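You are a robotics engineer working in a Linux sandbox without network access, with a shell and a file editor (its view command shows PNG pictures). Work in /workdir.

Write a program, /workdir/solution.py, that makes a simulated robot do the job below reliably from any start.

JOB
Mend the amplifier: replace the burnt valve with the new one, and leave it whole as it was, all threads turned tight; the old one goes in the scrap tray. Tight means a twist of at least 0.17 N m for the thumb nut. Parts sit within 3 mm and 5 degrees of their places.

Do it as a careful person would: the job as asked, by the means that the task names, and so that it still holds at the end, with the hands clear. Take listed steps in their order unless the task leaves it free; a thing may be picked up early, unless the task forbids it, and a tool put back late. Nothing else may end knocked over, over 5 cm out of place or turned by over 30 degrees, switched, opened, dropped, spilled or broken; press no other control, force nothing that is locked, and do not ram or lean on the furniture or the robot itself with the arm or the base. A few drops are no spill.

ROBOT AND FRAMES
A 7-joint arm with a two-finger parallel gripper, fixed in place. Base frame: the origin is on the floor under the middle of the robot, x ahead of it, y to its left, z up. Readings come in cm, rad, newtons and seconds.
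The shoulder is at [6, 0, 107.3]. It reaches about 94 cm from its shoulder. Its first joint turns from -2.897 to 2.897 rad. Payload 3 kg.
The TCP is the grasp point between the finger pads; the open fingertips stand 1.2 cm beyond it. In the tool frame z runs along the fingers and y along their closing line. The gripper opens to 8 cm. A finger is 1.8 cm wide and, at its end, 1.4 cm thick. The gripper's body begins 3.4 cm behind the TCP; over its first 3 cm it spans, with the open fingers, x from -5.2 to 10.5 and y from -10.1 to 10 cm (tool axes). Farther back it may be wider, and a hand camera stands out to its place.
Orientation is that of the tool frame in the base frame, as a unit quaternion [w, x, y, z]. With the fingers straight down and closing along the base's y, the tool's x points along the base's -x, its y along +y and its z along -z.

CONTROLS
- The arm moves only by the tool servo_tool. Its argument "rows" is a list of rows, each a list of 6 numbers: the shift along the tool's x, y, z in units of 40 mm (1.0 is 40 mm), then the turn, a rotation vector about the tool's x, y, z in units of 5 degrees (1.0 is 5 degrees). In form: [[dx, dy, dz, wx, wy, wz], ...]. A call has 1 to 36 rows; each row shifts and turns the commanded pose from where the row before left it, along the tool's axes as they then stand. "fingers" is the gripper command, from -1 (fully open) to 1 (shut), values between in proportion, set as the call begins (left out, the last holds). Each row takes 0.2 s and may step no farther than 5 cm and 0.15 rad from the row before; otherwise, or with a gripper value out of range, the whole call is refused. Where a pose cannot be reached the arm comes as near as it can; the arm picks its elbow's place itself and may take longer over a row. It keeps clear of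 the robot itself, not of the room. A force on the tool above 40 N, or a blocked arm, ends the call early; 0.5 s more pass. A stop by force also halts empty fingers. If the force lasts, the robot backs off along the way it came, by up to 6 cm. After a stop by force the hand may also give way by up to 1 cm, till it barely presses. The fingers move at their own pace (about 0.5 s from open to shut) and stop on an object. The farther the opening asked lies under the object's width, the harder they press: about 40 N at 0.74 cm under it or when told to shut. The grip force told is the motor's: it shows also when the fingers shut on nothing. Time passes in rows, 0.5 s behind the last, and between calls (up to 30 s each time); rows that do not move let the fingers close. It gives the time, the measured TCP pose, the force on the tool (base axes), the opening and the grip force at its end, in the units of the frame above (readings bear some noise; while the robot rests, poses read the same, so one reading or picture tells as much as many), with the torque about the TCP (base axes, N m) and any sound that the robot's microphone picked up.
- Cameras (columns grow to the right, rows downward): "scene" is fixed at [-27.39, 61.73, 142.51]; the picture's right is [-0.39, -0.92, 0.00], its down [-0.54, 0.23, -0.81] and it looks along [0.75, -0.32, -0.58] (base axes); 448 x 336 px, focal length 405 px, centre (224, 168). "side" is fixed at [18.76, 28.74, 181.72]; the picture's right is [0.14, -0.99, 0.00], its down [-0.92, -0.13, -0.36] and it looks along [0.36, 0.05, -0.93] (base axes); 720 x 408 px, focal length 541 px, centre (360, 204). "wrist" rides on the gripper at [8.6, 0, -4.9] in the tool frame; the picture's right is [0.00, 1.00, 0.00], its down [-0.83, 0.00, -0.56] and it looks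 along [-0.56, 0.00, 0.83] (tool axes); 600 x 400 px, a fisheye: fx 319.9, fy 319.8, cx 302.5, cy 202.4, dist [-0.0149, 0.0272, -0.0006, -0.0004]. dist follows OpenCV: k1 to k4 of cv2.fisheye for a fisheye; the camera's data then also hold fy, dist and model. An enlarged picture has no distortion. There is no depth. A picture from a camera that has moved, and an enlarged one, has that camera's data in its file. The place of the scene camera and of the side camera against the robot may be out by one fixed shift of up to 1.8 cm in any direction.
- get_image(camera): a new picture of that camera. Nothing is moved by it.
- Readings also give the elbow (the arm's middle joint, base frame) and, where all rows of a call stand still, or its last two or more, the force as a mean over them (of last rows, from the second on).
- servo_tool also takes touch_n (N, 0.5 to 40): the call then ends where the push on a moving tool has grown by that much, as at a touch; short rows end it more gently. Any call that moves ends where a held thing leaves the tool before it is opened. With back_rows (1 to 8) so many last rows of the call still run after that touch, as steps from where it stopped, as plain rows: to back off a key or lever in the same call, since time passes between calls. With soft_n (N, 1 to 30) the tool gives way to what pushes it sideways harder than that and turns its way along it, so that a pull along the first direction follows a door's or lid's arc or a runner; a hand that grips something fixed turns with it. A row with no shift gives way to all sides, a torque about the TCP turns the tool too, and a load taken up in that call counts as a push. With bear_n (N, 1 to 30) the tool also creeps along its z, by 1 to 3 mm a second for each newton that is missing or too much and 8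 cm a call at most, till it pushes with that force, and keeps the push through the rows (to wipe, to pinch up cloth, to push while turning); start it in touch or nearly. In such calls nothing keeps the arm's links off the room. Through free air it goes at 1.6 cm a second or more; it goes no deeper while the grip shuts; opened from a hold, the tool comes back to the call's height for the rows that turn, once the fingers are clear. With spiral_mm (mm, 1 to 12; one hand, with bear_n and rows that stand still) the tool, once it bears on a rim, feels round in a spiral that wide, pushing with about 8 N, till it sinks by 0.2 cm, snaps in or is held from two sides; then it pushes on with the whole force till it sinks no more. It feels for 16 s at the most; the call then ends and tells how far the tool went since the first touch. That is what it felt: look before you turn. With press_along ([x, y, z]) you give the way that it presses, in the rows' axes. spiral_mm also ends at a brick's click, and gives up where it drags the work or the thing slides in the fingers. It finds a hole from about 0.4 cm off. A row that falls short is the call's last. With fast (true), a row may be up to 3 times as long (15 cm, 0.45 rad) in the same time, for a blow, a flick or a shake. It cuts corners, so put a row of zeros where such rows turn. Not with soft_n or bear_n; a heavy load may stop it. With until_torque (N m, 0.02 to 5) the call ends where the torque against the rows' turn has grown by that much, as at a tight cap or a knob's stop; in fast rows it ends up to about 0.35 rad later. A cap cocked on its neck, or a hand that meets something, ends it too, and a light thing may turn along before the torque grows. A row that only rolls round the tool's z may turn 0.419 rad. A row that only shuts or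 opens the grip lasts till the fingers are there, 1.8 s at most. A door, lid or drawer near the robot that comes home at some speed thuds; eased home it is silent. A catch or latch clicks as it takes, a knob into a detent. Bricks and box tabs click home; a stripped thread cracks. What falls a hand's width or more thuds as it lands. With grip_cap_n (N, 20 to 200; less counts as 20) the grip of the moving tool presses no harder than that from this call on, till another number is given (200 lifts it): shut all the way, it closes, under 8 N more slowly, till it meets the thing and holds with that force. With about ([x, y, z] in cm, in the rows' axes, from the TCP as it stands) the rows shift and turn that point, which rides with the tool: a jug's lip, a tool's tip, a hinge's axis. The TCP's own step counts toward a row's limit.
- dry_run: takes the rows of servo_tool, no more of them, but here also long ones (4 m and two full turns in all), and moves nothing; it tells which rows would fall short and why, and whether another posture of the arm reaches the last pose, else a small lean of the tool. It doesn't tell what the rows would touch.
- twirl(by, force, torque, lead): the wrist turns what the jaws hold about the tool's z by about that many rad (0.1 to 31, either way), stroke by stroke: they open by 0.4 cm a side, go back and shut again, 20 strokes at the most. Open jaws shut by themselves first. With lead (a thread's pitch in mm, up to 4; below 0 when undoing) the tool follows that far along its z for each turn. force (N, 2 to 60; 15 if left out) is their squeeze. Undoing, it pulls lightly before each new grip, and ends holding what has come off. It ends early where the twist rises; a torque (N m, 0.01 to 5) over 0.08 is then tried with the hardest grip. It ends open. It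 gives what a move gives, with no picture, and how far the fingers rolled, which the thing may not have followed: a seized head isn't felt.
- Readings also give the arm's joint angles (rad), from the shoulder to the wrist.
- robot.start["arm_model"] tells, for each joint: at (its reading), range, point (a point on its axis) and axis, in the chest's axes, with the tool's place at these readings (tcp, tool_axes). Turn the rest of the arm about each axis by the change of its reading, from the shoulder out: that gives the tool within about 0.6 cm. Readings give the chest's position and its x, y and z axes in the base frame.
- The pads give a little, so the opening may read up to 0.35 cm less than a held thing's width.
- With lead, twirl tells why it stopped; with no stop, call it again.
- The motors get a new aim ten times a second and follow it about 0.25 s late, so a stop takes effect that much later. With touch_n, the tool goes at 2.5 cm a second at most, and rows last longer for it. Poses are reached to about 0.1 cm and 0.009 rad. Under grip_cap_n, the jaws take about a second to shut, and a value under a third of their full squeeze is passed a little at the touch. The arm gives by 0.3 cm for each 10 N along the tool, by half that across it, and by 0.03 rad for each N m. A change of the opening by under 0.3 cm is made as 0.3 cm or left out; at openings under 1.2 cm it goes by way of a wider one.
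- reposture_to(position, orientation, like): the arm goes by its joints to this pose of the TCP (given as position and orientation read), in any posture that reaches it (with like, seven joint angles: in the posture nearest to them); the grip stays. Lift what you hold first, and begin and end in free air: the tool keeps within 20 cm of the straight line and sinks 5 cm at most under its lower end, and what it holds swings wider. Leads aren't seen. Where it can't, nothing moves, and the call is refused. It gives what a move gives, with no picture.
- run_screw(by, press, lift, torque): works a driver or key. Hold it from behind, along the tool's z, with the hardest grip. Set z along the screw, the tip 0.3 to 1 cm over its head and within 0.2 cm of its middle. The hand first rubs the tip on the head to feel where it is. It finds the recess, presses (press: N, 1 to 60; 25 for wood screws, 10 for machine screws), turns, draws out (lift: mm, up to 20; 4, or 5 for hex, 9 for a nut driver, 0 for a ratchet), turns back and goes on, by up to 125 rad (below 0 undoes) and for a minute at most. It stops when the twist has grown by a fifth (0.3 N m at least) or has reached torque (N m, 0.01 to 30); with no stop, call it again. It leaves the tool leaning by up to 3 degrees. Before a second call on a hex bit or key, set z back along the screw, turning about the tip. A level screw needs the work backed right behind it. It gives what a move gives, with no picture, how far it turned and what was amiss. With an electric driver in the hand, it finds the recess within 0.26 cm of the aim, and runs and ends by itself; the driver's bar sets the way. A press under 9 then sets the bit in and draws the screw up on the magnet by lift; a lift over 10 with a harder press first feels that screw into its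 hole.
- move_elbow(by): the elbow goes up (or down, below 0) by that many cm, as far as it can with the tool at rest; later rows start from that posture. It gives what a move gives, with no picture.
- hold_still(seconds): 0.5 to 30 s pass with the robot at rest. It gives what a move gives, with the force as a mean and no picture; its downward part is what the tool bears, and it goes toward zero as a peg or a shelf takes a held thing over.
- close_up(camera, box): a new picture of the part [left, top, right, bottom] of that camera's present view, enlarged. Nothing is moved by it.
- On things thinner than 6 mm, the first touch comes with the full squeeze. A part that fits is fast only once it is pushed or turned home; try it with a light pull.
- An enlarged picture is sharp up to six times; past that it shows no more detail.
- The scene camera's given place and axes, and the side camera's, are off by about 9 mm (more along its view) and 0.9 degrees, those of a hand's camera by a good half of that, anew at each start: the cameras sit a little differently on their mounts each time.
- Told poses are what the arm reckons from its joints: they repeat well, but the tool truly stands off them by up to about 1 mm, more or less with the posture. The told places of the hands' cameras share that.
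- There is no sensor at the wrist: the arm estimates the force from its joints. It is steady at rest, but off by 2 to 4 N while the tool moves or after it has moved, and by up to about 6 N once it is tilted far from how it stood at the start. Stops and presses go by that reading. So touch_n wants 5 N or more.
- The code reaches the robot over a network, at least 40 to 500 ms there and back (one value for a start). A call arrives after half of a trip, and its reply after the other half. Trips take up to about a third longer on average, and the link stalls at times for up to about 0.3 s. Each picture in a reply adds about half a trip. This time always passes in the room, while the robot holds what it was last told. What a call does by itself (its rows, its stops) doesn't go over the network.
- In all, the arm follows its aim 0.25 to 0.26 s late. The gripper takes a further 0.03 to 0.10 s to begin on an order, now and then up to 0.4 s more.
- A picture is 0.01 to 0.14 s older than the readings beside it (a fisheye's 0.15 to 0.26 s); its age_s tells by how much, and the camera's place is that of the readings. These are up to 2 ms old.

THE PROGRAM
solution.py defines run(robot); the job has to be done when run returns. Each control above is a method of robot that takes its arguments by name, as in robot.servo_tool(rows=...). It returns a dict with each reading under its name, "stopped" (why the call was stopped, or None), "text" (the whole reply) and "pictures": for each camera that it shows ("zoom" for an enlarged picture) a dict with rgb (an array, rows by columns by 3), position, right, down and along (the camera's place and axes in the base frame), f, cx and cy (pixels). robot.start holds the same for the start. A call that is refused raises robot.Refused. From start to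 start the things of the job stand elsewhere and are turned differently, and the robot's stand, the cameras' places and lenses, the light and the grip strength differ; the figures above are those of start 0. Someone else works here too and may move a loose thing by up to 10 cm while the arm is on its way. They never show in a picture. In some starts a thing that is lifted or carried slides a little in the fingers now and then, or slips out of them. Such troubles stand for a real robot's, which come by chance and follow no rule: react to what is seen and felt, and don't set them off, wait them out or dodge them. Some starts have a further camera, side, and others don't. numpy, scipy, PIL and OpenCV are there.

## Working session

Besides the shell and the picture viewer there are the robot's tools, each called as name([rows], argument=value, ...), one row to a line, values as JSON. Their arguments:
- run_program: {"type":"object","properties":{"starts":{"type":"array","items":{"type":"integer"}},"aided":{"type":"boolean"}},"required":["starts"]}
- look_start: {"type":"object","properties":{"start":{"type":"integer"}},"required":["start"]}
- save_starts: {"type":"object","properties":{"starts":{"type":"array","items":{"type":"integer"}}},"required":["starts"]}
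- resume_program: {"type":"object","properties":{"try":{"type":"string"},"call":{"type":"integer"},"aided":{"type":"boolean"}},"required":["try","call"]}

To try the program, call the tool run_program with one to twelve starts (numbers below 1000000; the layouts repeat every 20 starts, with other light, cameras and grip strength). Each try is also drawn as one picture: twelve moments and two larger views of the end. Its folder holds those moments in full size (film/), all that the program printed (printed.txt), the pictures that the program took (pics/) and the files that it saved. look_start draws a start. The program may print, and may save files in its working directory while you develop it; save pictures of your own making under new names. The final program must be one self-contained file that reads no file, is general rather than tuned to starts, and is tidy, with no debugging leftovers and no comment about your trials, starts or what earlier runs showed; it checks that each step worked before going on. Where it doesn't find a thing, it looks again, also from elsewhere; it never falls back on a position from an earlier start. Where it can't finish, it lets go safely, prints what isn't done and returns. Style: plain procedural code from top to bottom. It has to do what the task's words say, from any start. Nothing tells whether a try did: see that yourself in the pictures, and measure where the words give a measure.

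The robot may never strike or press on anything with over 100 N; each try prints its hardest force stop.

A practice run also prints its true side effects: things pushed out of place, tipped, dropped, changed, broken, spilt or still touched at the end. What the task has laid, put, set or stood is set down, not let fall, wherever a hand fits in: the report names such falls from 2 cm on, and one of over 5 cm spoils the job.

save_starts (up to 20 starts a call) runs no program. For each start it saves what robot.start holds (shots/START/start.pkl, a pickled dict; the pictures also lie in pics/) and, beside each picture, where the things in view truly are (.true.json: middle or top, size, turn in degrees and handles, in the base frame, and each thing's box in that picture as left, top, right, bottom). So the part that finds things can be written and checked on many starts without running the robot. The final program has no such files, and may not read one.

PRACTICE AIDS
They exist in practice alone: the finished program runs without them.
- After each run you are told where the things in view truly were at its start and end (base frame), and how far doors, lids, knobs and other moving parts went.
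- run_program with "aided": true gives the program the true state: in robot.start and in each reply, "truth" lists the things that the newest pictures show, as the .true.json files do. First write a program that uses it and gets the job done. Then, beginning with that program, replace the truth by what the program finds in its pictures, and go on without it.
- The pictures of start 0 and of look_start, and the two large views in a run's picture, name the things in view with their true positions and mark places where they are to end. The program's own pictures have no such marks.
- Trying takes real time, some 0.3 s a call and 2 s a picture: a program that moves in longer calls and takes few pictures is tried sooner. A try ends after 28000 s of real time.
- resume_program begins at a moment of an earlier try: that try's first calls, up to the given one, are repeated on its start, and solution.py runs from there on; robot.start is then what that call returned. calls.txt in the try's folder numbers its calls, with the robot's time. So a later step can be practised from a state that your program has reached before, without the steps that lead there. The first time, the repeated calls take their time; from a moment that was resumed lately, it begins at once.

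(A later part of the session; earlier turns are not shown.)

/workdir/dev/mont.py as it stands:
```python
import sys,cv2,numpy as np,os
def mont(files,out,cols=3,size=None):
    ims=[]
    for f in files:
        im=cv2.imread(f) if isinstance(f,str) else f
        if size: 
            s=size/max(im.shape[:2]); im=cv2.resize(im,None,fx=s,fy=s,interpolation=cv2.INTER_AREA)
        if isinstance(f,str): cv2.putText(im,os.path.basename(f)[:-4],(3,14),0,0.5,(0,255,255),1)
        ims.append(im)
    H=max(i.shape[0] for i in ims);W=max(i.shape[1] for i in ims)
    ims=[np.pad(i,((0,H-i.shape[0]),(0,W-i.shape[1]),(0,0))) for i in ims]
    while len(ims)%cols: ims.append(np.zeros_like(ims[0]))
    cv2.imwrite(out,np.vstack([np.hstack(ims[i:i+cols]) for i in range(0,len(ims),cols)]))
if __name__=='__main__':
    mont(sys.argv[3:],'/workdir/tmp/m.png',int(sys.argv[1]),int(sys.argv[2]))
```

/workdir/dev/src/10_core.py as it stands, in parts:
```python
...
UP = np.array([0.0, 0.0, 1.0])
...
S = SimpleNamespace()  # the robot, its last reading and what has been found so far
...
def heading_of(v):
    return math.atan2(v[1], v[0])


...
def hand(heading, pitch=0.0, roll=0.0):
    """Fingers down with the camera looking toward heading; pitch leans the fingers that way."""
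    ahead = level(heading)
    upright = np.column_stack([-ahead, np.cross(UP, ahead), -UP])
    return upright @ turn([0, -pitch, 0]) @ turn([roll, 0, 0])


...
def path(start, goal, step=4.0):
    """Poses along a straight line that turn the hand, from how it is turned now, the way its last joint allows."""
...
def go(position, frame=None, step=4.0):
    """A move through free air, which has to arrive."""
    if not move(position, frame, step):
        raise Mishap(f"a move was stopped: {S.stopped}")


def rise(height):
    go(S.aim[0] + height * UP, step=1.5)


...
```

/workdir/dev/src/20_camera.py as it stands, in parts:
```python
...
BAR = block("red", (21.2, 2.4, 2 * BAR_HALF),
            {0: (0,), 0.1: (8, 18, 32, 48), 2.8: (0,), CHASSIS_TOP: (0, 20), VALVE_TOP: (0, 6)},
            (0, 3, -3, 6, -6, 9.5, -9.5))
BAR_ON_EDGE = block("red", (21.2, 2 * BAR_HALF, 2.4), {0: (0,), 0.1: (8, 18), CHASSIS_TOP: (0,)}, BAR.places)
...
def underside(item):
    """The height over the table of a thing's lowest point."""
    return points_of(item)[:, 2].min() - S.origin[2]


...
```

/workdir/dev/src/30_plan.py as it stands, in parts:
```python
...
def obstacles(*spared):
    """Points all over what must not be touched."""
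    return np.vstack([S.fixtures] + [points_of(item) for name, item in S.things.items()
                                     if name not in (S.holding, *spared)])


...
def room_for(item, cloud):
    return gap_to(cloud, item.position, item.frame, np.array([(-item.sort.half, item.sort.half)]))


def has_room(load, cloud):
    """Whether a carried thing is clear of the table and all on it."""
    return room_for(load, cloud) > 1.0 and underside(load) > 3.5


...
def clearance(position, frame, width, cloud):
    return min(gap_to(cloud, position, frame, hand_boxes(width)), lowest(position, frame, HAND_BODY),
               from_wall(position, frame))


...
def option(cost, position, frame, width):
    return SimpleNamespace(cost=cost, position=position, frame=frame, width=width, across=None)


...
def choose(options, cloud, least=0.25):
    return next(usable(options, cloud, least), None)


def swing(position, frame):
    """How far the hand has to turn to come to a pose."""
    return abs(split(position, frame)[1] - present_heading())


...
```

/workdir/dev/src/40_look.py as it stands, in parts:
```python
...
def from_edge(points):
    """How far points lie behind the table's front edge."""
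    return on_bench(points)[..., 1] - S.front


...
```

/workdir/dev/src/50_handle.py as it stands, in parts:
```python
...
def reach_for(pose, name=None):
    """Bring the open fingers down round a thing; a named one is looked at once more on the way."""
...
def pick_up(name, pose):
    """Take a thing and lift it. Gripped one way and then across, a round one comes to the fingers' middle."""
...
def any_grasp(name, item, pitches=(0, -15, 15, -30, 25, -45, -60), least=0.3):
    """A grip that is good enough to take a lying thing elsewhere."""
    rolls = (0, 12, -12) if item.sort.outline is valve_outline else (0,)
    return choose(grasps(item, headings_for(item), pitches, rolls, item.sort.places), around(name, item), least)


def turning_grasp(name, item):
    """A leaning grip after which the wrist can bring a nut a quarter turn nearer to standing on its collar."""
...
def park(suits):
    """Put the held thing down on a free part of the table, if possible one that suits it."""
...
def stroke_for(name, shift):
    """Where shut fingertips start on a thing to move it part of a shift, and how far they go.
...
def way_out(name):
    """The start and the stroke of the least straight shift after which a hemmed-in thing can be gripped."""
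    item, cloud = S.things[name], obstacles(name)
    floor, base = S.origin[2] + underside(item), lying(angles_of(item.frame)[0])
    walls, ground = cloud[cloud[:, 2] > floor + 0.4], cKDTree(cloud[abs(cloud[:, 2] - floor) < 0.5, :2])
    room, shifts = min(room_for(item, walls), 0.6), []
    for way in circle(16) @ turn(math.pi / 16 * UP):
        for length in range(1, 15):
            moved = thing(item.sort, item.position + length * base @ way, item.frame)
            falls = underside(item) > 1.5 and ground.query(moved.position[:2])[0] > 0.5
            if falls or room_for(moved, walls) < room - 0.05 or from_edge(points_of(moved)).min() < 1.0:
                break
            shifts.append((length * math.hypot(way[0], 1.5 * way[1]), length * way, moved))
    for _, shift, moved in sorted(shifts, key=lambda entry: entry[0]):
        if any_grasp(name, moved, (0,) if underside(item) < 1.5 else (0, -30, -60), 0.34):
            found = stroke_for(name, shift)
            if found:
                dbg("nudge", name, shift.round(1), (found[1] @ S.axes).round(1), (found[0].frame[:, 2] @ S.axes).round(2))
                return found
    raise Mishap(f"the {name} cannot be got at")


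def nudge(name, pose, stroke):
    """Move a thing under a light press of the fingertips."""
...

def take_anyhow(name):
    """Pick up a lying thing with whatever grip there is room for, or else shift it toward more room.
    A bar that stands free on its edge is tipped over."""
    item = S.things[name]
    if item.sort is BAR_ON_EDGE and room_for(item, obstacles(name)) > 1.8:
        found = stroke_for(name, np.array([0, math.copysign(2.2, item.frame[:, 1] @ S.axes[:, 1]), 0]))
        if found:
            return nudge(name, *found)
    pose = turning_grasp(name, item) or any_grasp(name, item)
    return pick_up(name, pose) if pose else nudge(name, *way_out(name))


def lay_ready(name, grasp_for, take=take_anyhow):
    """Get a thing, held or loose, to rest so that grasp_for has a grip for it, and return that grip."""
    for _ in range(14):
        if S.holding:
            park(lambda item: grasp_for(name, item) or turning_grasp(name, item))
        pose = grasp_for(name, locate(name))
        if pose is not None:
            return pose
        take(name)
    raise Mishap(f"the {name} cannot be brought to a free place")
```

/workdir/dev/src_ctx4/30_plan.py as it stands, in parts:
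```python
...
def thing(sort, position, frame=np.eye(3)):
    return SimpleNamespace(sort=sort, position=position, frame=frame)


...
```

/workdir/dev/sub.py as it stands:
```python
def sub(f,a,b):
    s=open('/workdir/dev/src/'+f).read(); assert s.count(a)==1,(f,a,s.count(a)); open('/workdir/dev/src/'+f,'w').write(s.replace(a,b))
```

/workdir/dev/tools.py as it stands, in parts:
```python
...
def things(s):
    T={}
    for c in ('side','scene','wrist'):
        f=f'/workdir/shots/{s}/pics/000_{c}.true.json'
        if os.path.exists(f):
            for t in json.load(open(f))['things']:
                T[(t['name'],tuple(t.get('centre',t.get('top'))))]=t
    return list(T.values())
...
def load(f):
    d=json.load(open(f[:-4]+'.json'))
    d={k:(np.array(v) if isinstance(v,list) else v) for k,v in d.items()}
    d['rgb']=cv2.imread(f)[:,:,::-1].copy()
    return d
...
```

```bash
cd /workdir && for s in 30 38; do grep -n -i "force" runs/035_start$s/log.txt | grep -v "twirl" | cut -c1-300 | head -8; done; cat dev/log.sh dev/ev.sh dev/resume.sh
```

```text
42:   #31 40s servo_ {'rows': 14, 'touch_n': 6} -> [0.01, 0.01, 16.2] F[0.2, 0.3, 1.3] Mz0.14 w0.00 g18 q[0.66, 0.34, -0.14, 2.08, 0.08, 0.72, -1.89] stopped in row 11: the force on the tool changed by as much as was asked; the commanded pose now lies on the r  [follow<feel<calibrate]
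95:   #71 104s servo_ {'rows': 15, 'touch_n': 6} -> [-30.65, -3.69, 1.68] F[1.4, 0.0, 2.5] Mz0.15 w2.66 g36 q[1.27, 0.6, -0.18, 2.16, 0.26, 0.4, 0.62] stopped in row 11: the force on the tool changed by as much as was asked; the commanded pose now lies on the r  [follow<feel<set_down]
121:   #93 140s servo_ {'rows': 20, 'touch_n': 6} -> [-20.69, -13.92, 7.32] F[1.9, 0.0, 1.5] Mz0.36 w2.70 g36 q[0.58, 0.26, 0.16, 2.62, 2.03, 0.72, -2.87] stopped in row 16: the force on the tool changed by as much as was asked; the commanded pose now lies on the r  [follow<feel<put_in_holder]
218:   #171 437s servo_ {'rows': 15, 'touch_n': 6} -> [-26.04, 0.97, 1.35] F[1.0, 0.2, 1.3] Mz0.05 w2.40 g36 q[1.26, 0.69, -0.27, 2.03, 0.38, 0.48, 0.97] stopped in row 10: the force on the tool changed by as much as was asked; the commanded pose now lies on the r  [follow<feel<set_down]
239:   #189 465s servo_ {'rows': 15, 'touch_n': 6} -> [-30.0, 1.05, 1.35] F[0.9, -0.2, 1.3] Mz0.14 w2.37 g36 q[1.4, 0.72, -0.34, 1.99, 0.47, 0.51, 1.5] stopped in row 11: the force on the tool changed by as much as was asked; the commanded pose now lies on the r  [follow<feel<set_down]
266:   #212 659s servo_ {'rows': 15, 'touch_n': 6} -> [13.94, -11.92, 1.36] F[0.5, -0.6, 0.3] Mz0.23 w2.35 g34 q[-0.09, 0.59, 0.25, 2.22, -0.39, 0.38, -0.82] stopped in row 10: the force on the tool changed by as much as was asked; the commanded pose now lies on the r  [follow<feel<set_down]
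316:   #251 720s servo_ {'rows': 19, 'touch_n': 6} -> [0.09, -8.55, 2.21] F[-0.1, 0.3, 1.9] Mz0.17 w0.00 g26 q[0.08, 0.53, 0.33, 2.32, -0.49, 0.35, 0.04] stopped in row 16: the force on the tool changed by as much as was asked; the commanded pose now lies on the r  [follow<feel<nudge]
317:   #252 727s servo_ {'rows': 34, 'bear_n': 5, 'press_along': [0.0007656432102640169, -0.0018471392331173672, 0.999998000931566]} -> [4.13, -8.49, 2.21] F[1.0, -0.8, 0.7] Mz0.25 w0.00 g0 q[0.01, 0.56, 0.33, 2.27, -0.48, 0.37, -0.04] stopped in row 29: the force on the tool passed its limit at 40 
42:   #31 47s servo_ {'rows': 14, 'touch_n': 6} -> [-0.07, -0.06, 16.08] F[-0.3, -1.2, 1.0] Mz0.04 w0.00 g32 q[-0.81, 0.34, 0.56, 2.15, -0.27, 0.71, -1.64] stopped in row 11: the force on the tool changed by as much as was asked; the commanded pose now lies on the r  [follow<feel<calibrate]
97:   #73 116s servo_ {'rows': 19, 'touch_n': 6} -> [-18.5, -2.35, 4.36] F[-0.2, -1.1, 0.6] Mz0.09 w0.00 g24 q[-0.01, 0.48, 0.08, 2.28, -0.1, 0.38, 1.46] stopped in row 15: the force on the tool changed by as much as was asked; the commanded pose now lies on the r  [follow<feel<nudge]
98:   #74 118s servo_ {'rows': 9, 'touch_n': 6} -> [-18.49, -2.36, 4.36] F[-0.1, -1.8, -0.3] Mz-0.06 w0.00 g24 q[-0.01, 0.48, 0.08, 2.29, -0.1, 0.37, 1.46] stopped in row 7: the force on the tool changed by as much as was asked; the commanded pose now lies on the ro  [follow<feel<nudge]
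131:   #103 177s servo_ {'rows': 15, 'touch_n': 6} -> [-41.38, -4.27, 1.92] F[-0.5, 0.8, 1.0] Mz0.07 w2.74 g42 q[0.26, 0.64, 0.21, 2.09, -0.3, 0.44, -1.92] stopped in row 10: the force on the tool changed by as much as was asked; the commanded pose now lies on the r  [follow<feel<set_down]
132:   #104 178s servo_ {'rows': 8, 'touch_n': 6} -> [-41.37, -4.28, 1.92] F[0.8, -0.8, -0.5] Mz0.04 w2.74 g41 q[0.26, 0.63, 0.21, 2.09, -0.3, 0.44, -1.92] stopped in row 4: the force on the tool changed by as much as was asked; the commanded pose now lies on the ro  [follow<feel<set_down]
327:   #264 653s servo_ {'rows': 15, 'touch_n': 6} -> [-37.97, 5.06, 1.71] F[2.2, -0.5, 0.8] Mz0.09 w2.34 g41 q[0.07, 0.8, 0.31, 1.8, -0.4, 0.61, -2.52] stopped in row 9: the force on the tool changed by as much as was asked; the commanded pose now lies on the ro  [follow<feel<set_down]
328:   #265 655s servo_ {'rows': 9, 'touch_n': 6} -> [-37.95, 5.03, 1.71] F[2.4, -0.9, 1.1] Mz0.09 w2.34 g41 q[0.07, 0.8, 0.31, 1.8, -0.4, 0.61, -2.52] stopped in row 4: the force on the tool changed by as much as was asked; the commanded pose now lies on the ro  [follow<feel<set_down]
354:   #287 869s servo_ {'rows': 15, 'touch_n': 6} -> [14.04, -11.99, 1.45] F[-0.9, -0.5, 1.5] Mz0.12 w2.34 g41 q[-0.92, 0.56, 0.27, 2.28, -0.44, 0.35, -0.81] stopped in row 10: the force on the tool changed by as much as was asked; the commanded pose now lies on the r  [follow<feel<set_down]
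#!/bin/bash
# usage: log.sh rundir [from [to]]  compact log
d=$1; a=${2:-0}; b=${3:-99999}
awk -v a=$a -v b=$b '{ if (match($0,/^   #[0-9]+/)) { n=substr($1,2)+0 } if (n>=a && n<=b) print }' $d/log.txt | sed "s/ q\[[^]]*\]//; s/servo_ //; s/'//g; s/the force on the tool changed by as much[^[]*/TOUCH /; s/^   #/#/; s/  */ /g; s/, /,/g" | cut -c1-${W:-190}
#!/bin/bash
# usage: ev.sh rundir [regex]  -> event lines with the call number before them
awk '{ if (match($0,/^   #[0-9]+/)) { n=substr($1,2)+0; if ($0 ~ /left the tool|40 N|thud|REFUSED|crack/) print n": "substr($0,index($0,"->"),28) " SLIP/STOP " substr($0,length($0)-60) } else if ($0 !~ /^peek|^=== STATE|^camera|^stud/) print n": "$0 }' $1/log.txt | grep -E "${2:-.}" | sed 's/  */ /g; s/np.float[0-9]*//g' | cut -c1-${W:-130}
#!/bin/bash
# usage: resume.sh rundir stateindex [extra.py] -> builds solution.py that resumes there; prints the call number
cd /workdir
python3 - "$1" "$2" <<'P'
import sys,pickle,base64,zlib
b=open('%s/state_%02d.pkl'%(sys.argv[1],int(sys.argv[2])),'rb').read()
open('tmp/resume.py','w').write('\nimport base64, zlib\nRESUME = zlib.decompress(base64.b64decode(%r))\n'%base64.b64encode(zlib.compress(b)))
import io
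class U(pickle.Unpickler):
    def persistent_load(self,k): return k
print('call',U(io.BytesIO(b)).load()['n'])
P
cat dev/src/*.py $3 tmp/resume.py dev/debug.py > solution.py; python3 -m py_compile solution.py
```

```bash
cd /workdir && for s in 30 38; do grep -n "passed its limit" runs/035_start$s/log.txt | cut -c1-100; done; W=170 dev/log.sh runs/035_start30 240 256; n=$(grep "passed its limit" runs/035_start38/log.txt | head -1 | awk '{print substr($1,2)}'); W=170 dev/log.sh runs/035_start38 $((n-8)) $((n+3))
```

```text
317:   #252 727s servo_ {'rows': 34, 'bear_n': 5, 'press_along': [0.0007656432102640169, -0.00184713
688:   #573 1396s servo_ {'rows': 15, 'bear_n': 5, 'press_along': [-0.0007258323327311393, -0.002733
#240 get_image {camera: wrist} [look<look_from<look_at]
#241 700s move_e {by: 30} -> [-6.7,-8.49,20.73] F[0.8,-1.1,-0.4] Mz0.24 w4.51 g0 [raise_elbow<travel<look_from]
#242 703s {rows: 14} -> [-0.23,-17.4,17.52] F[1.1,0.3,0.7] Mz0.01 w4.51 g0 [follow<travel<look_from]
#243 704s hold_s {seconds: 0.5} -> [-0.25,-17.38,17.52] F[1.1,0.3,0.5] Mz0.00 w4.51 g0 [rest<look<look_from]
#244 get_image {camera: wrist} [look<look_from<look_at]
sight bar [ 0.09 -8.49 0.5 ] [179.5 -0. ] 0.7 0.59 T[-0.1 -8.6 0.5] 0 t0
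nudge bar [ 8. -0. 0.] [ 5. -0. 0.] [ 0. 0. -1.]
#245 711s move_e {by: 30} -> [-0.25,-17.38,17.52] F[1.2,0.3,0.5] Mz0.01 w4.51 g0 [raise_elbow<travel<nudge]
#246 713s {rows: 6} -> [0.01,-8.53,6.72] F[0.0,0.0,1.1] Mz0.26 w4.51 g0 [follow<travel<nudge]
#247 714s hold_s {seconds: 0.5} -> [0.06,-8.58,6.71] F[0.3,-0.2,0.9] Mz0.30 w4.51 g0 [rest<look<still_there]
#248 get_image {camera: wrist} [look<still_there<nudge]
still there bar 1.0 0.85
#249 715s {rows: 1,fingers: 1.0} -> [0.06,-8.58,6.71] F[0.3,-0.2,1.0] Mz0.30 w0.00 g26 [fingers<nudge<take_anyhow]
#250 716s {rows: 4} -> [0.09,-8.51,3.27] F[1.0,0.2,1.1] Mz0.02 w0.00 g27 [follow<nudge<take_anyhow]
#251 720s {rows: 19,touch_n: 6} -> [0.09,-8.55,2.21] F[-0.1,0.3,1.9] Mz0.17 w0.00 g26 stopped in row 16: TOUCH [follow<feel<nudge]
#252 727s {rows: 34,bear_n: 5,press_along: [0.0007656432102640169,-0.0018471392331173672,0.999998000931566]} -> [4.13,-8.49,2.21] F[1.0,-0.8,0.7] Mz0.25 w0.00 g0 stopped 
#253 729s {rows: 6} -> [4.08,-8.41,2.82] F[0.9,-0.9,0.2] Mz-0.08 w0.00 g0 [follow<nudge<take_anyhow]
#254 730s {rows: 2} -> [4.15,-8.48,5.83] F[-0.2,-1.2,-0.8] Mz0.05 w0.00 g0 [follow<rise<nudge]
#255 731s {rows: 1,fingers: -1.0} -> [4.11,-8.45,5.83] F[-0.1,-1.1,-0.7] Mz0.06 w8.00 g0 [fingers<nudge<take_anyhow]
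#256 733s {rows: 9} -> [-0.02,-2.07,20.8] F[-0.3,0.6,-1.2] Mz0.05 w8.00 g0 [follow<travel<look_from]
#565 get_image {camera: wrist} [look<look_from<look_at]
sight bar [-21.56 -10.8 1.2 ] [180.5 -0. ] 0.79 0.73 T[-21.7 -10.7 1.2] 0 t90
#566 1382s move_e {by: 30} -> [-26.46,-20.69,18.14] F[0.3,0.3,0.1] Mz-0.05 w7.99 g0 [raise_elbow<travel<nudge]
#567 1385s {rows: 12} -> [-19.02,-10.7,7.98] F[-1.7,-0.2,0.5] Mz-0.15 w7.99 g0 [follow<travel<nudge]
#568 1386s hold_s {seconds: 0.5} -> [-18.97,-10.75,8.0] F[-1.1,-0.4,0.7] Mz-0.19 w7.99 g0 [rest<look<still_there]
#569 get_image {camera: wrist} [look<still_there<nudge]
still there bar 0.95 0.81
#570 1388s {rows: 1,fingers: 1.0} -> [-18.98,-10.75,8.0] F[-1.1,-0.4,0.6] Mz-0.17 w0.00 g32 [fingers<nudge<take_anyhow]
#571 1390s {rows: 4} -> [-18.97,-10.76,4.59] F[-0.4,1.4,1.9] Mz0.00 w0.00 g32 [follow<nudge<take_anyhow]
#572 1394s {rows: 19,touch_n: 6} -> [-18.99,-10.78,3.6] F[0.8,1.1,2.8] Mz0.00 w0.00 g32 stopped in row 16: TOUCH [follow<feel<nudge]
#573 1396s {rows: 15,bear_n: 5,press_along: [-0.0007258323327311393,-0.0027333685918552817,0.9999960009237865]} -> [-18.95,-9.82,3.6] F[-0.5,1.4,0.7] Mz-0.07 w0.00 g0 sto
#574 1398s {rows: 6} -> [-19.0,-9.76,4.18] F[-1.1,-0.5,-0.8] Mz-0.17 w0.00 g0 [follow<nudge<take_anyhow]
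#575 1399s {rows: 2} -> [-18.98,-9.85,7.16] F[-1.3,1.1,-1.2] Mz-0.09 w0.00 g0 [follow<rise<nudge]
#576 1401s {rows: 1,fingers: -1.0} -> [-18.96,-9.84,7.15] F[-1.3,1.1,-1.0] Mz-0.09 w7.99 g0 [fingers<nudge<take_anyhow]
```

```bash
cd /workdir && for d in runs/03[345]_start*; do echo "$d: $(grep -E "plug_new_valve\]" $d/log.txt | grep -E "bear_n|touch_n" | sed -E "s/.*'(bear_n|touch_n)': ([0-9]+).*-> \[[^,]*, [^,]*, ([0-9.]*)\].*Mz([-0-9.]*).* q\[.*, ([-0-9.]*)\] (stopped in row [0-9]*)?.*(snap)?.*/\2:\3\/\5 \6/; s/stopped in row /s/" | tr '\n' '|')"; done | cut -c1-330
```

```text
runs/033_start0: 6:13.02/-2.0 s16|6:12.9/-2.0 s4|5:12.87/-1.86 |5:12.49/-1.71 |5:12.27/-1.68 s5|28:11.8/-1.68 |
runs/033_start13: 6:13.16/-2.13 s14|6:13.11/-2.13 s4|5:12.89/-1.97 |5:12.89/-1.84 |5:12.89/-1.73 s11|5:12.77/-1.58 |5:12.21/-1.51 s8|28:11.78/-1.5 |
runs/033_start2: 6:12.88/-2.35 s15|5:12.39/-2.24 s10|28:12.0/-2.25 |28:11.99/-2.25 |28:11.88/-2.24 |
runs/034_start1: 6:13.05/-2.38 s14|6:12.81/-2.38 s5|5:12.11/-2.29 s9|28:11.82/-2.3 |
runs/034_start11: 
runs/034_start12: 
runs/034_start16: 6:12.88/-2.1 s16|5:12.88/-2.08 s4|5:12.87/-1.93 |5:12.87/-1.87 s6|5:12.87/-1.72 |5:12.82/-1.68 s4|5:11.94/-1.54 |28:11.78/-1.54 |
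runs/034_start17: 
runs/034_start19: 6:12.86/-2.46 s16|5:12.27/-2.4 s7|28:11.87/-2.4 |
runs/034_start3: 6:12.87/-2.5 s16|5:12.74/-2.35 |5:12.37/-2.28 s8|28:11.77/-2.29 |
runs/034_start4: 
runs/034_start7: 
runs/034_start8: 6:12.92/-2.53 s14|6:12.83/-2.54 s4|5:12.78/-2.4 |5:12.75/-2.38 s3|5:12.2/-2.25 s12|28:11.73/-2.25 |
runs/035_start11: 6:12.89/-2.45 s15|5:12.92/-2.3 |5:12.92/-2.15 |5:12.9/-2.0 |5:12.56/-1.85 |5:12.43/-1.83 s4|5:12.34/-1.82 s3|28:11.82/-1.82 |
runs/035_start19: 6:13.05/-2.52 s16|5:13.1/-2.47 s7|5:13.11/-2.45 s3|5:13.13/-2.31 |5:13.12/-2.16 |5:13.03/-2.02 |5:13.01/-2.01 s3|5:12.34/-1.9 s11|6:13.0/-2.5 s16|5:12.37/-2.37 s12|28:11.97/-2.38 |28:11.97/-2.38 |28:11.92/-2.38 |6:12.76/-2.53 s19|5:12.76/-2.52 s2|5:12.75/-2.52 s2|5:12.73/-2.52 s2|5:12.71/-2.52 s2|5:12.65/-2.51 
runs/035_start25: 
runs/035_start26: 6:13.08/-2.37 s15|6:13.0/-2.36 s3|5:12.55/-2.22 |5:12.25/-2.19 s5|28:11.81/-2.2 |
runs/035_start29: 6:12.92/-2.05 s16|5:12.92/-1.91 |5:12.91/-1.76 |5:12.54/-1.62 s12|5:11.99/-1.58 s5|28:11.83/-1.58 |
runs/035_start30: 6:12.91/-2.48 s17|5:12.91/-2.33 |5:12.91/-2.31 s3|5:12.76/-2.16 |5:12.1/-2.09 s8|28:11.79/-2.09 |
runs/035_start34: 
runs/035_start35: 6:12.95/-2.22 s14|6:12.91/-2.22 s3|5:12.75/-2.06 |5:12.23/-2.01 s6|28:11.75/-2.01 |
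runs/035_start38: 
runs/035_start4: 6:12.92/-2.26 s15|5:12.87/-2.12 |5:11.98/-1.97 |28:11.84/-1.97 |
```

```bash
cd /workdir && cp -r dev/src dev/src_ctx6 && cat dev/sub.py && python3 - <<'P'
import sys; sys.path.insert(0,'dev')
from sub import sub
# 1. tipping the bar
sub('50_handle.py','''def take_anyhow(name):
    """Pick up a lying thing with whatever grip there is room for, or else shift it toward more room.
    A bar that stands free on its edge is tipped over."""
    item = S.things[name]
    if item.sort is BAR_ON_EDGE and room_for(item, obstacles(name)) > 1.8:
        found = stroke_for(name, np.array([0, math.copysign(2.2, item.frame[:, 1] @ S.axes[:, 1]), 0]))
        if found:
            return nudge(name, *found)
    pose = turning_grasp(name, item) or any_grasp(name, item)
    return pick_up(name, pose) if pose else nudge(name, *way_out(name))
''','''def tipping(name, item):
    """The pose from which the inside of a finger can push over a bar that stands on its edge, with its stroke."""
    if item.sort is not BAR_ON_EDGE or underside(item) > 0.3:
        return None
    options, cloud = [], obstacles(name)
    for way, heading in itertools.product((item.frame[:, 1], -item.frame[:, 1]), (0, math.pi)):
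        position, frame = item.position + 1.5 * way + 1.4 * UP, hand(heading_of(item.frame[:, 0]) + heading)
        fallen, stroke = thing(BAR, item.position + 1.9 * way - 0.7 * UP, item.frame), 2.2 * way + 0.7 * UP
        if (room_for(fallen, cloud) > 0.5 and from_edge(fallen.position) > 3
                and clearance(position + stroke, frame, 5.0, cloud) > 0.3):
            options.append(option(0.1 * swing(position, frame) - 0.1 * room_for(fallen, cloud), position, frame, 5.0))
            options[-1].stroke = stroke
    return choose(options, cloud)


def take_anyhow(name):
    """Pick up a lying thing with whatever grip there is room for, or else tip it over or shift it to more room."""
    item = S.things[name]
    pose = tipping(name, item)
    if pose is not None:
        reach_for(pose, name)
        go(pose.position + pose.stroke, step=0.2)
        return rise(3)
    pose = turning_grasp(name, item) or any_grasp(name, item)
    return pick_up(name, pose) if pose else nudge(name, *way_out(name))
''')
sub('50_handle.py','''            park(lambda item: grasp_for(name, item) or turning_grasp(name, item))''',
'''            park(lambda item: tipping(name, item) or grasp_for(name, item) or turning_grasp(name, item))''')
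# 4. way_out tolerance
sub('50_handle.py','''room, shifts = min(room_for(item, walls), 0.6), []''','''room, shifts = min(room_for(item, walls) - 0.15, 0.4), []''')
sub('50_handle.py','''room_for(moved, walls) < room - 0.05 or''','''room_for(moved, walls) < room or''')
# 5. loads stay over the table
sub('30_plan.py','''    """Whether a carried thing is clear of the table and all on it."""
    return room_for(load, cloud) > 1.0 and underside(load) > 3.5''','''    """Whether a carried thing is well over the table, and clear of all on it."""
    return room_for(load, cloud) > 1.0 and underside(load) > 3.5 and from_edge(load.position) > 9''')
P
grep -n "has_room" dev/src/*.py; W=170 dev/log.sh runs/035_start25 60 175 | grep -v "hold_s\|get_image\|move_e" | head -90
```

```text
def sub(f,a,b):
    s=open('/workdir/dev/src/'+f).read(); assert s.count(a)==1,(f,a,s.count(a)); open('/workdir/dev/src/'+f,'w').write(s.replace(a,b))
dev/src/30_plan.py:62:def has_room(load, cloud):
dev/src/40_look.py:27:    pose = choose([pose for pose in options if not S.holding or has_room(held_at(pose.position, pose.frame), cloud)],
#60 86s {rows: 7} -> [-23.56,1.67,13.06] F[-1.8,0.1,0.8] Mz0.14 w7.96 g0 [follow<travel<look_from]
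sight new valve [-25.71 5.41 1.57] [228.7 -0. ] 0.76 0.66 T[-25.7 5.5 1.5] -29 t92
#63 90s {rows: 1,fingers: -0.28} -> [-23.56,1.69,13.06] F[-2.2,0.2,0.3] Mz0.09 w5.17 g0 [fingers<reach_for<pick_up]
#64 92s {rows: 10} -> [-25.52,5.71,6.2] F[-0.8,0.1,0.1] Mz-0.01 w5.17 g0 [follow<travel<reach_for]
still there new valve 1.0 0.67
#67 98s {rows: 15,touch_n: 6} -> [-25.5,5.67,1.63] F[0.0,-0.7,-0.4] Mz0.02 w5.17 g0 [follow<feel<reach_for]
#68 99s {rows: 1,fingers: 1.0} -> [-25.5,5.69,1.64] F[0.2,-0.6,-0.3] Mz0.02 w2.75 g32 [fingers<grip<grip]
#69 100s {rows: 2} -> [-25.5,5.73,4.7] F[0.1,-0.1,-0.8] Mz0.03 w2.75 g32 [follow<rise<pick_up]
park new valve [-39.8 -1.7 1.6] 0 -90
#70 103s {rows: 9} -> [-39.8,-1.79,6.59] F[-0.5,0.2,-0.3] Mz-0.10 w2.75 g32 [follow<travel<park]
#71 106s {rows: 11,touch_n: 6} -> [-39.82,-1.69,2.9] F[0.4,-0.3,-0.3] Mz0.06 w2.75 g32 [follow<feel<set_down]
#72 109s {rows: 15,touch_n: 6} -> [-39.81,-1.69,1.63] F[-1.7,-0.3,1.1] Mz0.05 w2.75 g32 stopped in row 10: TOUCH [follow<feel<set_down]
#73 110s {rows: 1,fingers: -0.06} -> [-39.81,-1.69,1.62] F[-1.4,-0.6,0.8] Mz0.18 w4.26 g0 [fingers<release<set_down]
#74 111s {rows: 3} -> [-39.82,-1.74,5.58] F[0.1,0.4,-0.3] Mz-0.02 w4.26 g0 [follow<rise<set_down]
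#75 113s {rows: 5} -> [-36.78,3.7,14.55] F[-0.2,1.2,-0.4] Mz-0.04 w4.26 g0 [follow<travel<look_from]
#78 118s {rows: 14} -> [-36.36,-4.11,12.99] F[-1.1,1.9,-0.1] Mz0.03 w4.26 g0 [follow<travel<look_from]
sight new valve [-39.88 -1.96 1.57] [237.6 -0. ] 0.77 0.68 T[-39.9 -1.9 1.5] -20 t92
#81 121s {rows: 1,fingers: -0.28} -> [-36.36,-4.07,12.98] F[-0.9,1.8,-0.1] Mz0.00 w5.17 g0 [fingers<reach_for<pick_up]
#82 125s {rows: 17} -> [-38.94,-0.2,6.64] F[-2.1,-0.2,1.6] Mz-0.04 w5.17 g0 [follow<travel<reach_for]
still there new valve 1.0 0.84
#85 130s {rows: 15,touch_n: 6} -> [-38.92,-0.27,2.05] F[-1.9,0.8,1.7] Mz0.08 w5.17 g0 [follow<feel<reach_for]
#86 132s {rows: 1,fingers: 1.0} -> [-38.92,-0.27,2.06] F[-1.8,0.7,1.7] Mz0.09 w2.77 g32 [fingers<grip<grip]
#87 133s {rows: 2} -> [-38.98,-0.26,5.04] F[0.4,1.0,-1.0] Mz0.14 w2.77 g32 [follow<rise<pick_up]
#88 135s {rows: 6} -> [-35.12,-1.24,7.09] F[-1.3,1.2,-0.6] Mz-0.14 w2.77 g32 [follow<travel<put_in_holder]
!!! SABOTAGE new valve [-35.1 -1.2 7.1]
#89 136s {rows: 1,fingers: 0.13} -> [-35.13,-1.32,7.11] F[-1.0,1.5,0.6] Mz-0.27 w3.48 g0 [follow<travel<put_in_holder]
#90 138s {rows: 1,fingers: 1.0} -> [-35.13,-1.33,7.1] F[-1.0,1.5,0.7] Mz-0.27 w0.00 g25 [follow<travel<put_in_holder]
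!!! mishap the new valve slipped out of the fingers
#91 139s {rows: 1,fingers: -0.12} -> [-35.13,-1.33,7.1] F[-1.0,1.5,0.6] Mz-0.27 w4.50 g0 [fingers<get_clear]
#92 140s {rows: 3} -> [-35.13,-1.29,10.12] F[-0.8,0.7,-0.3] Mz-0.15 w4.50 g0 [follow<get_clear]
=== step stand_new_valve ()
#93 142s {rows: 6} -> [-24.89,2.49,17.22] F[-1.6,0.8,-0.8] Mz-0.08 w4.50 g0 [follow<travel<look_from]
#96 146s {rows: 6} -> [-24.88,-10.19,14.96] F[-1.4,-1.2,0.7] Mz0.01 w4.50 g0 [follow<travel<look_from]
sight holder [-24.92 -4.1 1.1 ] [269.9 -0. ] 0.77 0.75 T[-24.9 -4. 1.1] 0 t0
#99 151s {rows: 9} -> [-35.2,5.14,26.42] F[0.3,-1.0,-0.3] Mz0.27 w4.50 g0 [follow<travel<look_from]
search new valve [-36.7 -2.1 1.6] [266. -0.] 0.76 T[-36.7 -2.1 1.5] 169 t93
#102 154s {rows: 5} -> [-36.69,4.47,14.51] F[-1.2,1.4,0.2] Mz-0.06 w4.50 g0 [follow<travel<look_from]
#105 160s {rows: 14} -> [-32.53,-2.08,13.07] F[-1.9,2.3,-0.2] Mz-0.11 w4.50 g0 [follow<travel<look_from]
sight new valve [-36.65 -2.09 1.57] [265.3 -0. ] 0.74 0.63 T[-36.7 -2.1 1.5] 169 t93
#108 163s {rows: 1,fingers: -0.28} -> [-32.51,-2.08,13.03] F[-1.6,2.7,-0.4] Mz-0.14 w5.09 g0 [fingers<reach_for<pick_up]
#110 167s {rows: 12} -> [-36.7,-1.85,6.18] F[0.0,1.2,1.1] Mz0.03 w5.09 g0 [follow<travel<reach_for]
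still there new valve 1.0 0.76
#113 172s {rows: 15,touch_n: 6} -> [-36.71,-1.74,1.69] F[-1.1,0.3,-0.1] Mz0.00 w5.09 g0 [follow<feel<reach_for]
#114 173s {rows: 1,fingers: 1.0} -> [-36.69,-1.76,1.69] F[-1.1,0.4,-0.1] Mz0.00 w2.75 g32 [fingers<grip<grip]
#115 174s {rows: 2} -> [-36.66,-1.84,4.63] F[-0.7,0.6,-0.2] Mz0.04 w2.75 g32 [follow<rise<pick_up]
park new valve [-38. -1.7 1.7] 0 90
#117 177s {rows: 3} -> [-37.96,-1.71,6.69] F[-0.3,0.7,-0.3] Mz-0.07 w2.75 g32 [follow<travel<park]
#118 180s {rows: 11,touch_n: 6} -> [-38.0,-1.63,2.84] F[-0.2,0.3,1.2] Mz-0.04 w2.75 g32 [follow<feel<set_down]
#119 182s {rows: 15,touch_n: 6} -> [-38.0,-1.69,1.71] F[-1.6,0.0,0.8] Mz-0.08 w2.75 g33 stopped in row 9: TOUCH [follow<feel<set_down]
#120 184s {rows: 1,fingers: -0.06} -> [-38.0,-1.69,1.71] F[-1.7,-0.1,0.5] Mz-0.07 w4.26 g0 [fingers<release<set_down]
#121 185s {rows: 3} -> [-38.0,-1.7,5.67] F[-1.6,0.9,-0.6] Mz-0.14 w4.26 g0 [follow<rise<set_down]
#122 187s {rows: 5} -> [-37.89,-8.46,14.55] F[1.3,1.3,0.0] Mz-0.16 w4.26 g0 [follow<travel<look_from]
#125 192s {rows: 14} -> [-33.82,-1.96,13.07] F[-0.8,0.9,0.9] Mz0.08 w4.26 g0 [follow<travel<look_from]
sight new valve [-37.83 -2.02 1.57] [267.9 -0. ] 0.69 0.61 T[-38. -2. 1.5] 172 t93
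#128 197s {rows: 1,fingers: -0.28} -> [-33.81,-1.96,13.06] F[-0.9,0.9,0.6] Mz0.13 w5.15 g0 [fingers<reach_for<pick_up]
#129 202s {rows: 19} -> [-37.88,-0.07,6.18] F[-1.3,0.8,1.3] Mz0.07 w5.15 g0 [follow<travel<reach_for]
still there new valve 1.0 0.84
#132 207s {rows: 15,touch_n: 6} -> [-37.89,-0.04,1.73] F[-2.1,0.9,-0.1] Mz0.25 w5.15 g0 [follow<feel<reach_for]
#133 208s {rows: 1,fingers: 1.0} -> [-37.89,-0.04,1.72] F[-2.1,0.9,0.2] Mz0.28 w2.72 g32 [fingers<grip<grip]
#134 209s {rows: 2} -> [-37.86,-0.11,4.69] F[-2.1,0.5,0.5] Mz-0.05 w2.72 g32 [follow<rise<pick_up]
#135 214s {rows: 21} -> [-24.75,-4.16,11.34] F[-0.5,0.3,-0.7] Mz0.21 w2.68 g32 [follow<travel<put_in_holder]
grip check -10 0.52 0.29
still there holder 0.78 0.68
#140 218s {rows: 2} -> [-24.75,-4.11,9.59] F[-0.1,0.6,-0.7] Mz-0.07 w2.68 g32 [follow<put_in_holder<stand_new_valve]
#141 220s {rows: 21,touch_n: 6} -> [-24.76,-4.16,8.9] F[0.5,1.0,0.4] Mz-0.08 w2.68 g32 stopped in row 6: TOUCH [follow<feel<put_in_holder]
#142 222s {rows: 16,touch_n: 6} -> [-24.73,-4.17,8.89] F[0.0,-0.7,1.3] Mz-0.05 w2.68 g32 stopped in row 4: TOUCH [follow<feel<put_in_holder]
#143 222s {rows: 1} -> [-24.74,-4.15,9.61] F[0.4,-0.4,-0.7] Mz-0.05 w2.68 g32 [follow<rise<put_in_holder]
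#144 223s {rows: 1} -> [-24.96,-3.97,9.53] F[-0.5,-0.7,-0.9] Mz0.09 w2.68 g32 [follow<put_in_holder<stand_new_valve]
#145 225s {rows: 20,touch_n: 6} -> [-24.87,-3.96,8.9] F[-0.8,0.4,2.1] Mz-0.06 w2.68 g32 stopped in row 7: TOUCH [follow<feel<put_in_holder]
#146 227s {rows: 16,touch_n: 6} -> [-24.85,-3.99,8.9] F[-1.2,1.1,2.3] Mz-0.03 w2.68 g32 stopped in row 3: TOUCH [follow<feel<put_in_holder]
#147 228s {rows: 1} -> [-24.89,-3.97,9.54] F[-1.1,0.7,-0.2] Mz-0.01 w2.68 g32 [follow<rise<put_in_holder]
#148 229s {rows: 1} -> [-24.65,-4.27,9.49] F[-1.1,0.9,-1.3] Mz-0.02 w2.68 g32 [follow<put_in_holder<stand_new_valve]
#149 231s {rows: 20,touch_n: 6} -> [-24.63,-4.28,8.91] F[-0.9,-0.1,1.3] Mz0.11 w2.68 g32 stopped in row 7: TOUCH [follow<feel<put_in_holder]
#150 232s {rows: 16,touch_n: 6} -> [-24.6,-4.3,8.9] F[-0.3,0.5,1.5] Mz-0.07 w2.68 g32 stopped in row 4: TOUCH [follow<feel<put_in_holder]
#151 233s {rows: 1} -> [-24.6,-4.29,9.51] F[0.2,0.6,-1.4] Mz-0.29 w2.68 g32 [follow<rise<put_in_holder]
#152 234s {rows: 1} -> [-25.03,-4.16,9.53] F[-1.3,0.3,-1.7] Mz-0.08 w2.68 g32 [follow<put_in_holder<stand_new_valve]
#153 236s {rows: 20,touch_n: 6} -> [-25.04,-4.21,8.9] F[-1.1,-1.0,0.3] Mz0.32 w2.68 g32 stopped in row 7: TOUCH [follow<feel<put_in_holder]
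#154 237s {rows: 16,touch_n: 6} -> [-25.01,-4.23,8.9] F[-1.5,-0.3,0.2] Mz0.05 w2.68 g32 stopped in row 3: TOUCH [follow<feel<put_in_holder]
#155 238s {rows: 1} -> [-25.01,-4.24,9.5] F[0.1,0.1,-0.6] Mz0.24 w2.68 g32 [follow<rise<put_in_holder]
#156 239s {rows: 1} -> [-24.55,-3.99,9.5] F[-1.5,-0.3,0.2] Mz0.11 w2.68 g32 [follow<put_in_holder<stand_new_valve]
#157 241s {rows: 20,touch_n: 6} -> [-24.56,-3.99,8.9] F[-0.9,0.0,0.6] Mz0.06 w2.68 g32 stopped in row 6: TOUCH [follow<feel<put_in_holder]
#158 242s {rows: 16,touch_n: 6} -> [-24.54,-4.01,8.9] F[-0.4,0.1,0.9] Mz0.10 w2.68 g32 stopped in row 3: TOUCH [follow<feel<put_in_holder]
#159 243s {rows: 1} -> [-24.54,-4.02,9.53] F[0.0,2.7,-0.6] Mz-0.29 w2.68 g32 [follow<rise<put_in_holder]
#160 244s {rows: 1} -> [-24.74,-4.4,9.49] F[-1.0,2.1,-0.4] Mz0.01 w2.68 g32 [follow<put_in_holder<stand_new_valve]
#161 246s {rows: 20,touch_n: 6} -> [-24.72,-4.36,8.93] F[-1.8,0.7,-0.6] Mz0.02 w2.68 g32 stopped in row 6: TOUCH [follow<feel<put_in_holder]
#162 247s {rows: 16,touch_n: 6} -> [-24.75,-4.37,8.92] F[-1.8,0.6,0.2] Mz-0.04 w2.68 g32 stopped in row 3: TOUCH [follow<feel<put_in_holder]
#163 248s {rows: 1} -> [-24.82,-4.43,9.55] F[-1.6,-0.6,-2.6] Mz0.00 w2.68 g31 [follow<rise<put_in_holder]
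#164 249s {rows: 1} -> [-24.72,-3.96,9.46] F[-2.1,0.8,-0.4] Mz-0.14 w2.68 g32 [follow<put_in_holder<stand_new_valve]
#165 251s {rows: 20,touch_n: 6} -> [-24.7,-3.97,8.89] F[-1.8,0.5,2.3] Mz-0.01 w2.68 g32 stopped in row 7: TOUCH [follow<feel<put_in_holder]
#166 252s {rows: 16,touch_n: 6} -> [-24.68,-3.92,8.89] F[-1.8,0.7,1.8] Mz-0.02 w2.68 g32 stopped in row 3: TOUCH [follow<feel<put_in_holder]
```

```bash
cd /workdir && for d in runs/03[345]_start*; do awk -v d=${d#runs/} '/get_image.*check_grip/ {who=$NF; n=$1} /^grip check/ {printf "%s %s %s %s %s %s\n", d, n, $3,$4,$5, who}' $d/log.txt; done | sed 's/\[look<check_grip<//' | sort -k6,6 | awk '{printf "%s%s:%s/%s/%s %s\n",$1,$2,$3,$4,$5,substr($6,1,5)}' | paste - - - | column -t | cut -c1-150
```

```text
bash: column: command not found
```

```bash
cd /workdir && cat dev/lib.py dev/ov.py dev/pics.py
```

```text
import pickle,glob,numpy as np,cv2,math,sys,os,re,importlib.util,types
sys.path.insert(0,'/workdir/dev')
import tools
from mont import mont
class _U(pickle.Unpickler):
    def persistent_load(self,k): return k
def loadp(f):
    p,st=_U(open(f,'rb')).load(); p['rgb']=cv2.imdecode(np.frombuffer(p['rgb'],np.uint8),1); return p,st
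def surv(s): return sorted(glob.glob(f'/workdir/runs/01[789]_start{s}/p0*.pkl'))
def sol(files=None):
    m=types.ModuleType('sol'); src=''.join(open(f).read() for f in (files or sorted(glob.glob('/workdir/dev/src/*.py'))))
    m.dbg=lambda *a:None; m.truth=lambda *a:''
    exec(compile(src,'sol','exec'),m.__dict__); return m
def bgr(a): return np.ascontiguousarray(a[:,:,::-1])
def layout(m,s):
    """put layout s into module m's state, as after survey"""
    L=pickle.load(open('/workdir/tmp/layouts.pkl','rb'))[s]; S=m.S; st=tools.start(s); o,u,v=tools.amp(s)
    m.read_arm_model(st); S.holding=None; S.heard=''; m.take_reading(st); m.aim_at_reading()
    m.set_bench(np.array([o+[0,0,90.2]-9.2*u,o+[0,0,90.2]+9.2*u])); S.front=-21
    S.fixtures = S.origin + np.vstack([m.box_points(*box) for box in m.AMPLIFIER] + [m.BEHIND]+[np.array([(a,b,z) for a in range(-60,-50) for b in range(-15,16) for z in (2,4.5)])]) @ S.axes.T
    S.things={"bar": m.thing(m.BAR, m.bench(0, 0, m.BAR_TOP - 0.5), S.axes),'tray':m.thing(m.TRAY,m.bench(26,-1,1.5),m.turn(S.back*m.UP)),'holder':m.thing(m.HOLDER,*L['holder']),'new valve':m.thing(m.NEW_VALVE,*L['valve'])}
    for side, u in (("left", -1), ("right", 1)):
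        S.things[side + " nut"] = m.thing(m.NUT, m.bench(u * 9.2, 0, 15.55))
        S.things[side + " valve"] = m.thing(m.NEW_VALVE, m.bench(u * 3.6, 0, 9.15), m.upright(S.back))
    S.joints=m.posture(m.bench(-20,-10,20),m.hand(S.back)); S.position=m.bench(-20,-10,20); S.frame=m.hand(S.back); m.aim_at_reading()
    S.camera=np.array([8.6,0,-4.9]); S.place={'new valve':'loose'}
def restore(m,f,s):
    """module state as at picture file f of start s"""
    p,st=loadp(f); S=m.S; vars(S).update(st)
    for name,it in list(getattr(S,'things',{}).items())+([(S.holding,S.grip)] if S.holding else []):
        old=not isinstance(it.sort,str); it.sort=m.SORTS.get(name,m.NEW_VALVE)
        if old:
            it.astray=False
            if it.sort is m.NUT: it.frame=it.frame@m.upright(0)
    if not hasattr(S,'clutter') and hasattr(S,'fixtures'):
        S.clutter=m.cKDTree(S.fixtures[m.on_bench(S.fixtures)[:,0]<-45][:,:2])
    view=m.corrected(m.view_of(p),S.frame,S.camera_error)
    for low,high in m.finger_boxes(S.width): m.hide(view,S.position+m.box_points(low-0.1,high+0.1)@S.frame.T)
    return p,view
def pfiles(run): return sorted(glob.glob(run+'/p[0-9]*.pkl'),key=lambda f:int(os.path.basename(f)[1:-4]))

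KEYS={'bar':'retainer bar','old valve':'burnt valve','new valve':'valve','holder':'valve holder','tray':'scrap tray'}
def nearest(st,name,pos):
    c=[t for t in st.get('truth',[]) if t['name']==KEYS.get(name,'thumb nut')]
    return min(c,key=lambda t:np.linalg.norm(np.array(t.get('centre',t.get('top')))-pos)) if c else None
"""ov.py run name nums -> overlay of S.things[name] (state of the NEXT picture) on crops"""
import sys; sys.path.insert(0,'/workdir/dev')
from lib import *
def crop(m,p,view,item,size=300,scale=1.6):
    im=bgr(p['rgb']); im=np.clip(im*(110/max(np.median(im),40)),0,255).astype(np.uint8)
    pts=m.project(view,m.points_of(item)); c=(pts.max(0)+pts.min(0))/2; r=max((pts.max(0)-pts.min(0)).max()*scale/2,30); k=size/(2*r)
    M=np.array([[k,0,size/2-k*c[0]],[0,k,size/2-k*c[1]]]); out=cv2.warpAffine(im,M,(size,size),flags=cv2.INTER_CUBIC)
    for colour,pairs in m.edge_pairs(view,item,[0.3]):
        P=item.position+pairs; d=np.tanh(1.5*np.subtract(*m.sample(view,colour,P)))
        for q,x in zip(m.project(view,P.mean(0)),d):
            cv2.circle(out,tuple(int(t) for t in M@[*q,1]),2,(255,0,0) if np.isnan(x) else (0,255,0) if x>0.5 else (0,255,255) if x>0.15 else (0,0,255),-1)
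    return out
"""pics.py run who-substring|numbers [cols size] -> tmp/m.png"""
import sys; sys.path.insert(0,'/workdir/dev')
from lib import *
def pick(run,key):
    fs=sorted(glob.glob(run+'/p[0-9]*.pkl'))
    if re.fullmatch(r'[0-9,]+',key): return [f for f in fs if int(os.path.basename(f)[1:-4]) in map(int,key.split(','))]
    return [f for f in fs if re.search(key,loadp(f)[1]['who'])]
if __name__=='__main__':
    ims=[]
    for run in sys.argv[1].split(','):
      for f in pick(run,sys.argv[2]):
        p,st=loadp(f); im=bgr(p['rgb']); im=np.clip(im*(110/max(np.median(im),40)),0,255).astype(np.uint8)
        cv2.putText(im,os.path.basename(f)[1:-4]+' '+st['who'].replace('look_past<','').replace('<carry_out','')[5:50],(3,18),0,0.6,(0,255,255),2); ims.append(im)
    mont(ims,'/workdir/tmp/m.png',int(sys.argv[3]) if len(sys.argv)>3 else 4,int(sys.argv[4]) if len(sys.argv)>4 else 400)
```

```bash
cd /workdir && for d in runs/03[345]_start*; do awk -v d=${d#runs/} '/get_image.*check_grip/ {who=$NF; n=$1} /^grip check/ {printf "%s %s %s %s %s %s\n", d, n, $3,$4,$5, who}' $d/log.txt; done | sed 's/\[look<check_grip<//' | sort -k6,6 | awk '{printf "%s%s:%s/%s/%s %s\n",$1,$2,$3,$4,$5,substr($6,1,5)}' | sed 's/_start/s/' | paste - - - -
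```

```text
033s0#240:-2/0.48/0.43 plug_	033s13#351:0/0.61/0.61 plug_	033s2#278:0/0.6/0.6 plug_	034s1#418:0/0.6/0.6 plug_
034s16#408:0/0.5/0.5 plug_	034s19#279:0/0.51/0.51 plug_	034s3#474:-2/0.56/0.52 plug_	034s8#371:0/0.57/0.57 plug_
035s11#346:0/0.61/0.61 plug_	035s19#378:-2/0.5/0.48 plug_	035s19#422:-2/0.52/0.52 plug_	035s19#467:-2/0.53/0.49 plug_
035s19#511:-2/0.53/0.5 plug_	035s26#470:0/0.52/0.52 plug_	035s29#431:-4/0.52/0.49 plug_	035s30#455:-2/0.55/0.54 plug_
035s35#425:-2/0.52/0.5 plug_	035s4#407:0/0.58/0.58 plug_	033s0#73:-12/0.46/0.35 put_i	033s13#138:-10/0.51/0.47 put_i
033s2#93:-14/0.57/0.5 put_i	034s1#388:-4/0.63/0.54 put_i	034s1#98:-12/0.54/0.41 put_i	034s11#138:2/0.22/0.15 put_i
034s12#100:-6/0.59/0.56 put_i	034s16#190:-12/0.56/0.51 put_i	034s17#89:-14/0.57/0.5 put_i	034s19#123:-8/0.6/0.58 put_i
034s3#449:-12/0.6/0.35 put_i	034s3#91:-6/0.61/0.5 put_i	034s4#106:-10/0.56/0.44 put_i	034s7#109:-8/0.57/0.44 put_i
034s8#132:-8/0.61/0.51 put_i	034s8#344:-8/0.56/0.45 put_i	035s11#96:2/0.21/0.18 put_i	035s19#162:-6/0.61/0.5 put_i
035s19#397:-2/0.55/0.48 put_i	035s19#442:-4/0.61/0.4 put_i	035s19#486:-4/0.58/0.47 put_i	035s25#137:-10/0.52/0.29 put_i
035s26#116:-8/0.42/0.34 put_i	035s26#444:-12/0.44/0.41 put_i	035s29#106:-10/0.6/0.45 put_i	035s30#428:-10/0.59/0.57 put_i
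035s30#89:-10/0.63/0.51 put_i	035s34#118:-10/0.6/0.49 put_i	035s34#348:8/0.4/0.34 put_i	035s34#415:8/0.39/0.28 put_i
035s34#482:8/0.39/0.3 put_i	035s35#398:-2/0.54/0.47 put_i	035s35#70:-8/0.55/0.54 put_i	035s4#114:-8/0.5/0.4 put_i
035s4#380:-6/0.58/0.51 put_i	033s0#207:-2/0.81/0.79 scrap	033s13#303:-2/0.85/0.84 scrap	033s2#246:-8/0.52/0.34 scrap
034s1#224:-4/0.75/0.75 scrap	034s16#376:6/0.73/0.72 scrap	034s19#246:-4/0.79/0.72 scrap	034s3#279:-2/0.79/0.77 scrap
034s8#259:-2/0.81/0.79 scrap	035s11#309:6/0.32/0.2 scrap	035s19#344:-2/0.79/0.77 scrap	035s26#273:-2/0.71/0.7 scrap
035s29#398:-2/0.8/0.8 scrap	035s30#327:-2/0.86/0.83 scrap	035s34#301:-4/0.79/0.74 scrap	035s35#247:-4/0.79/0.73 scrap
035s4#308:0/0.75/0.75 scrap			
```

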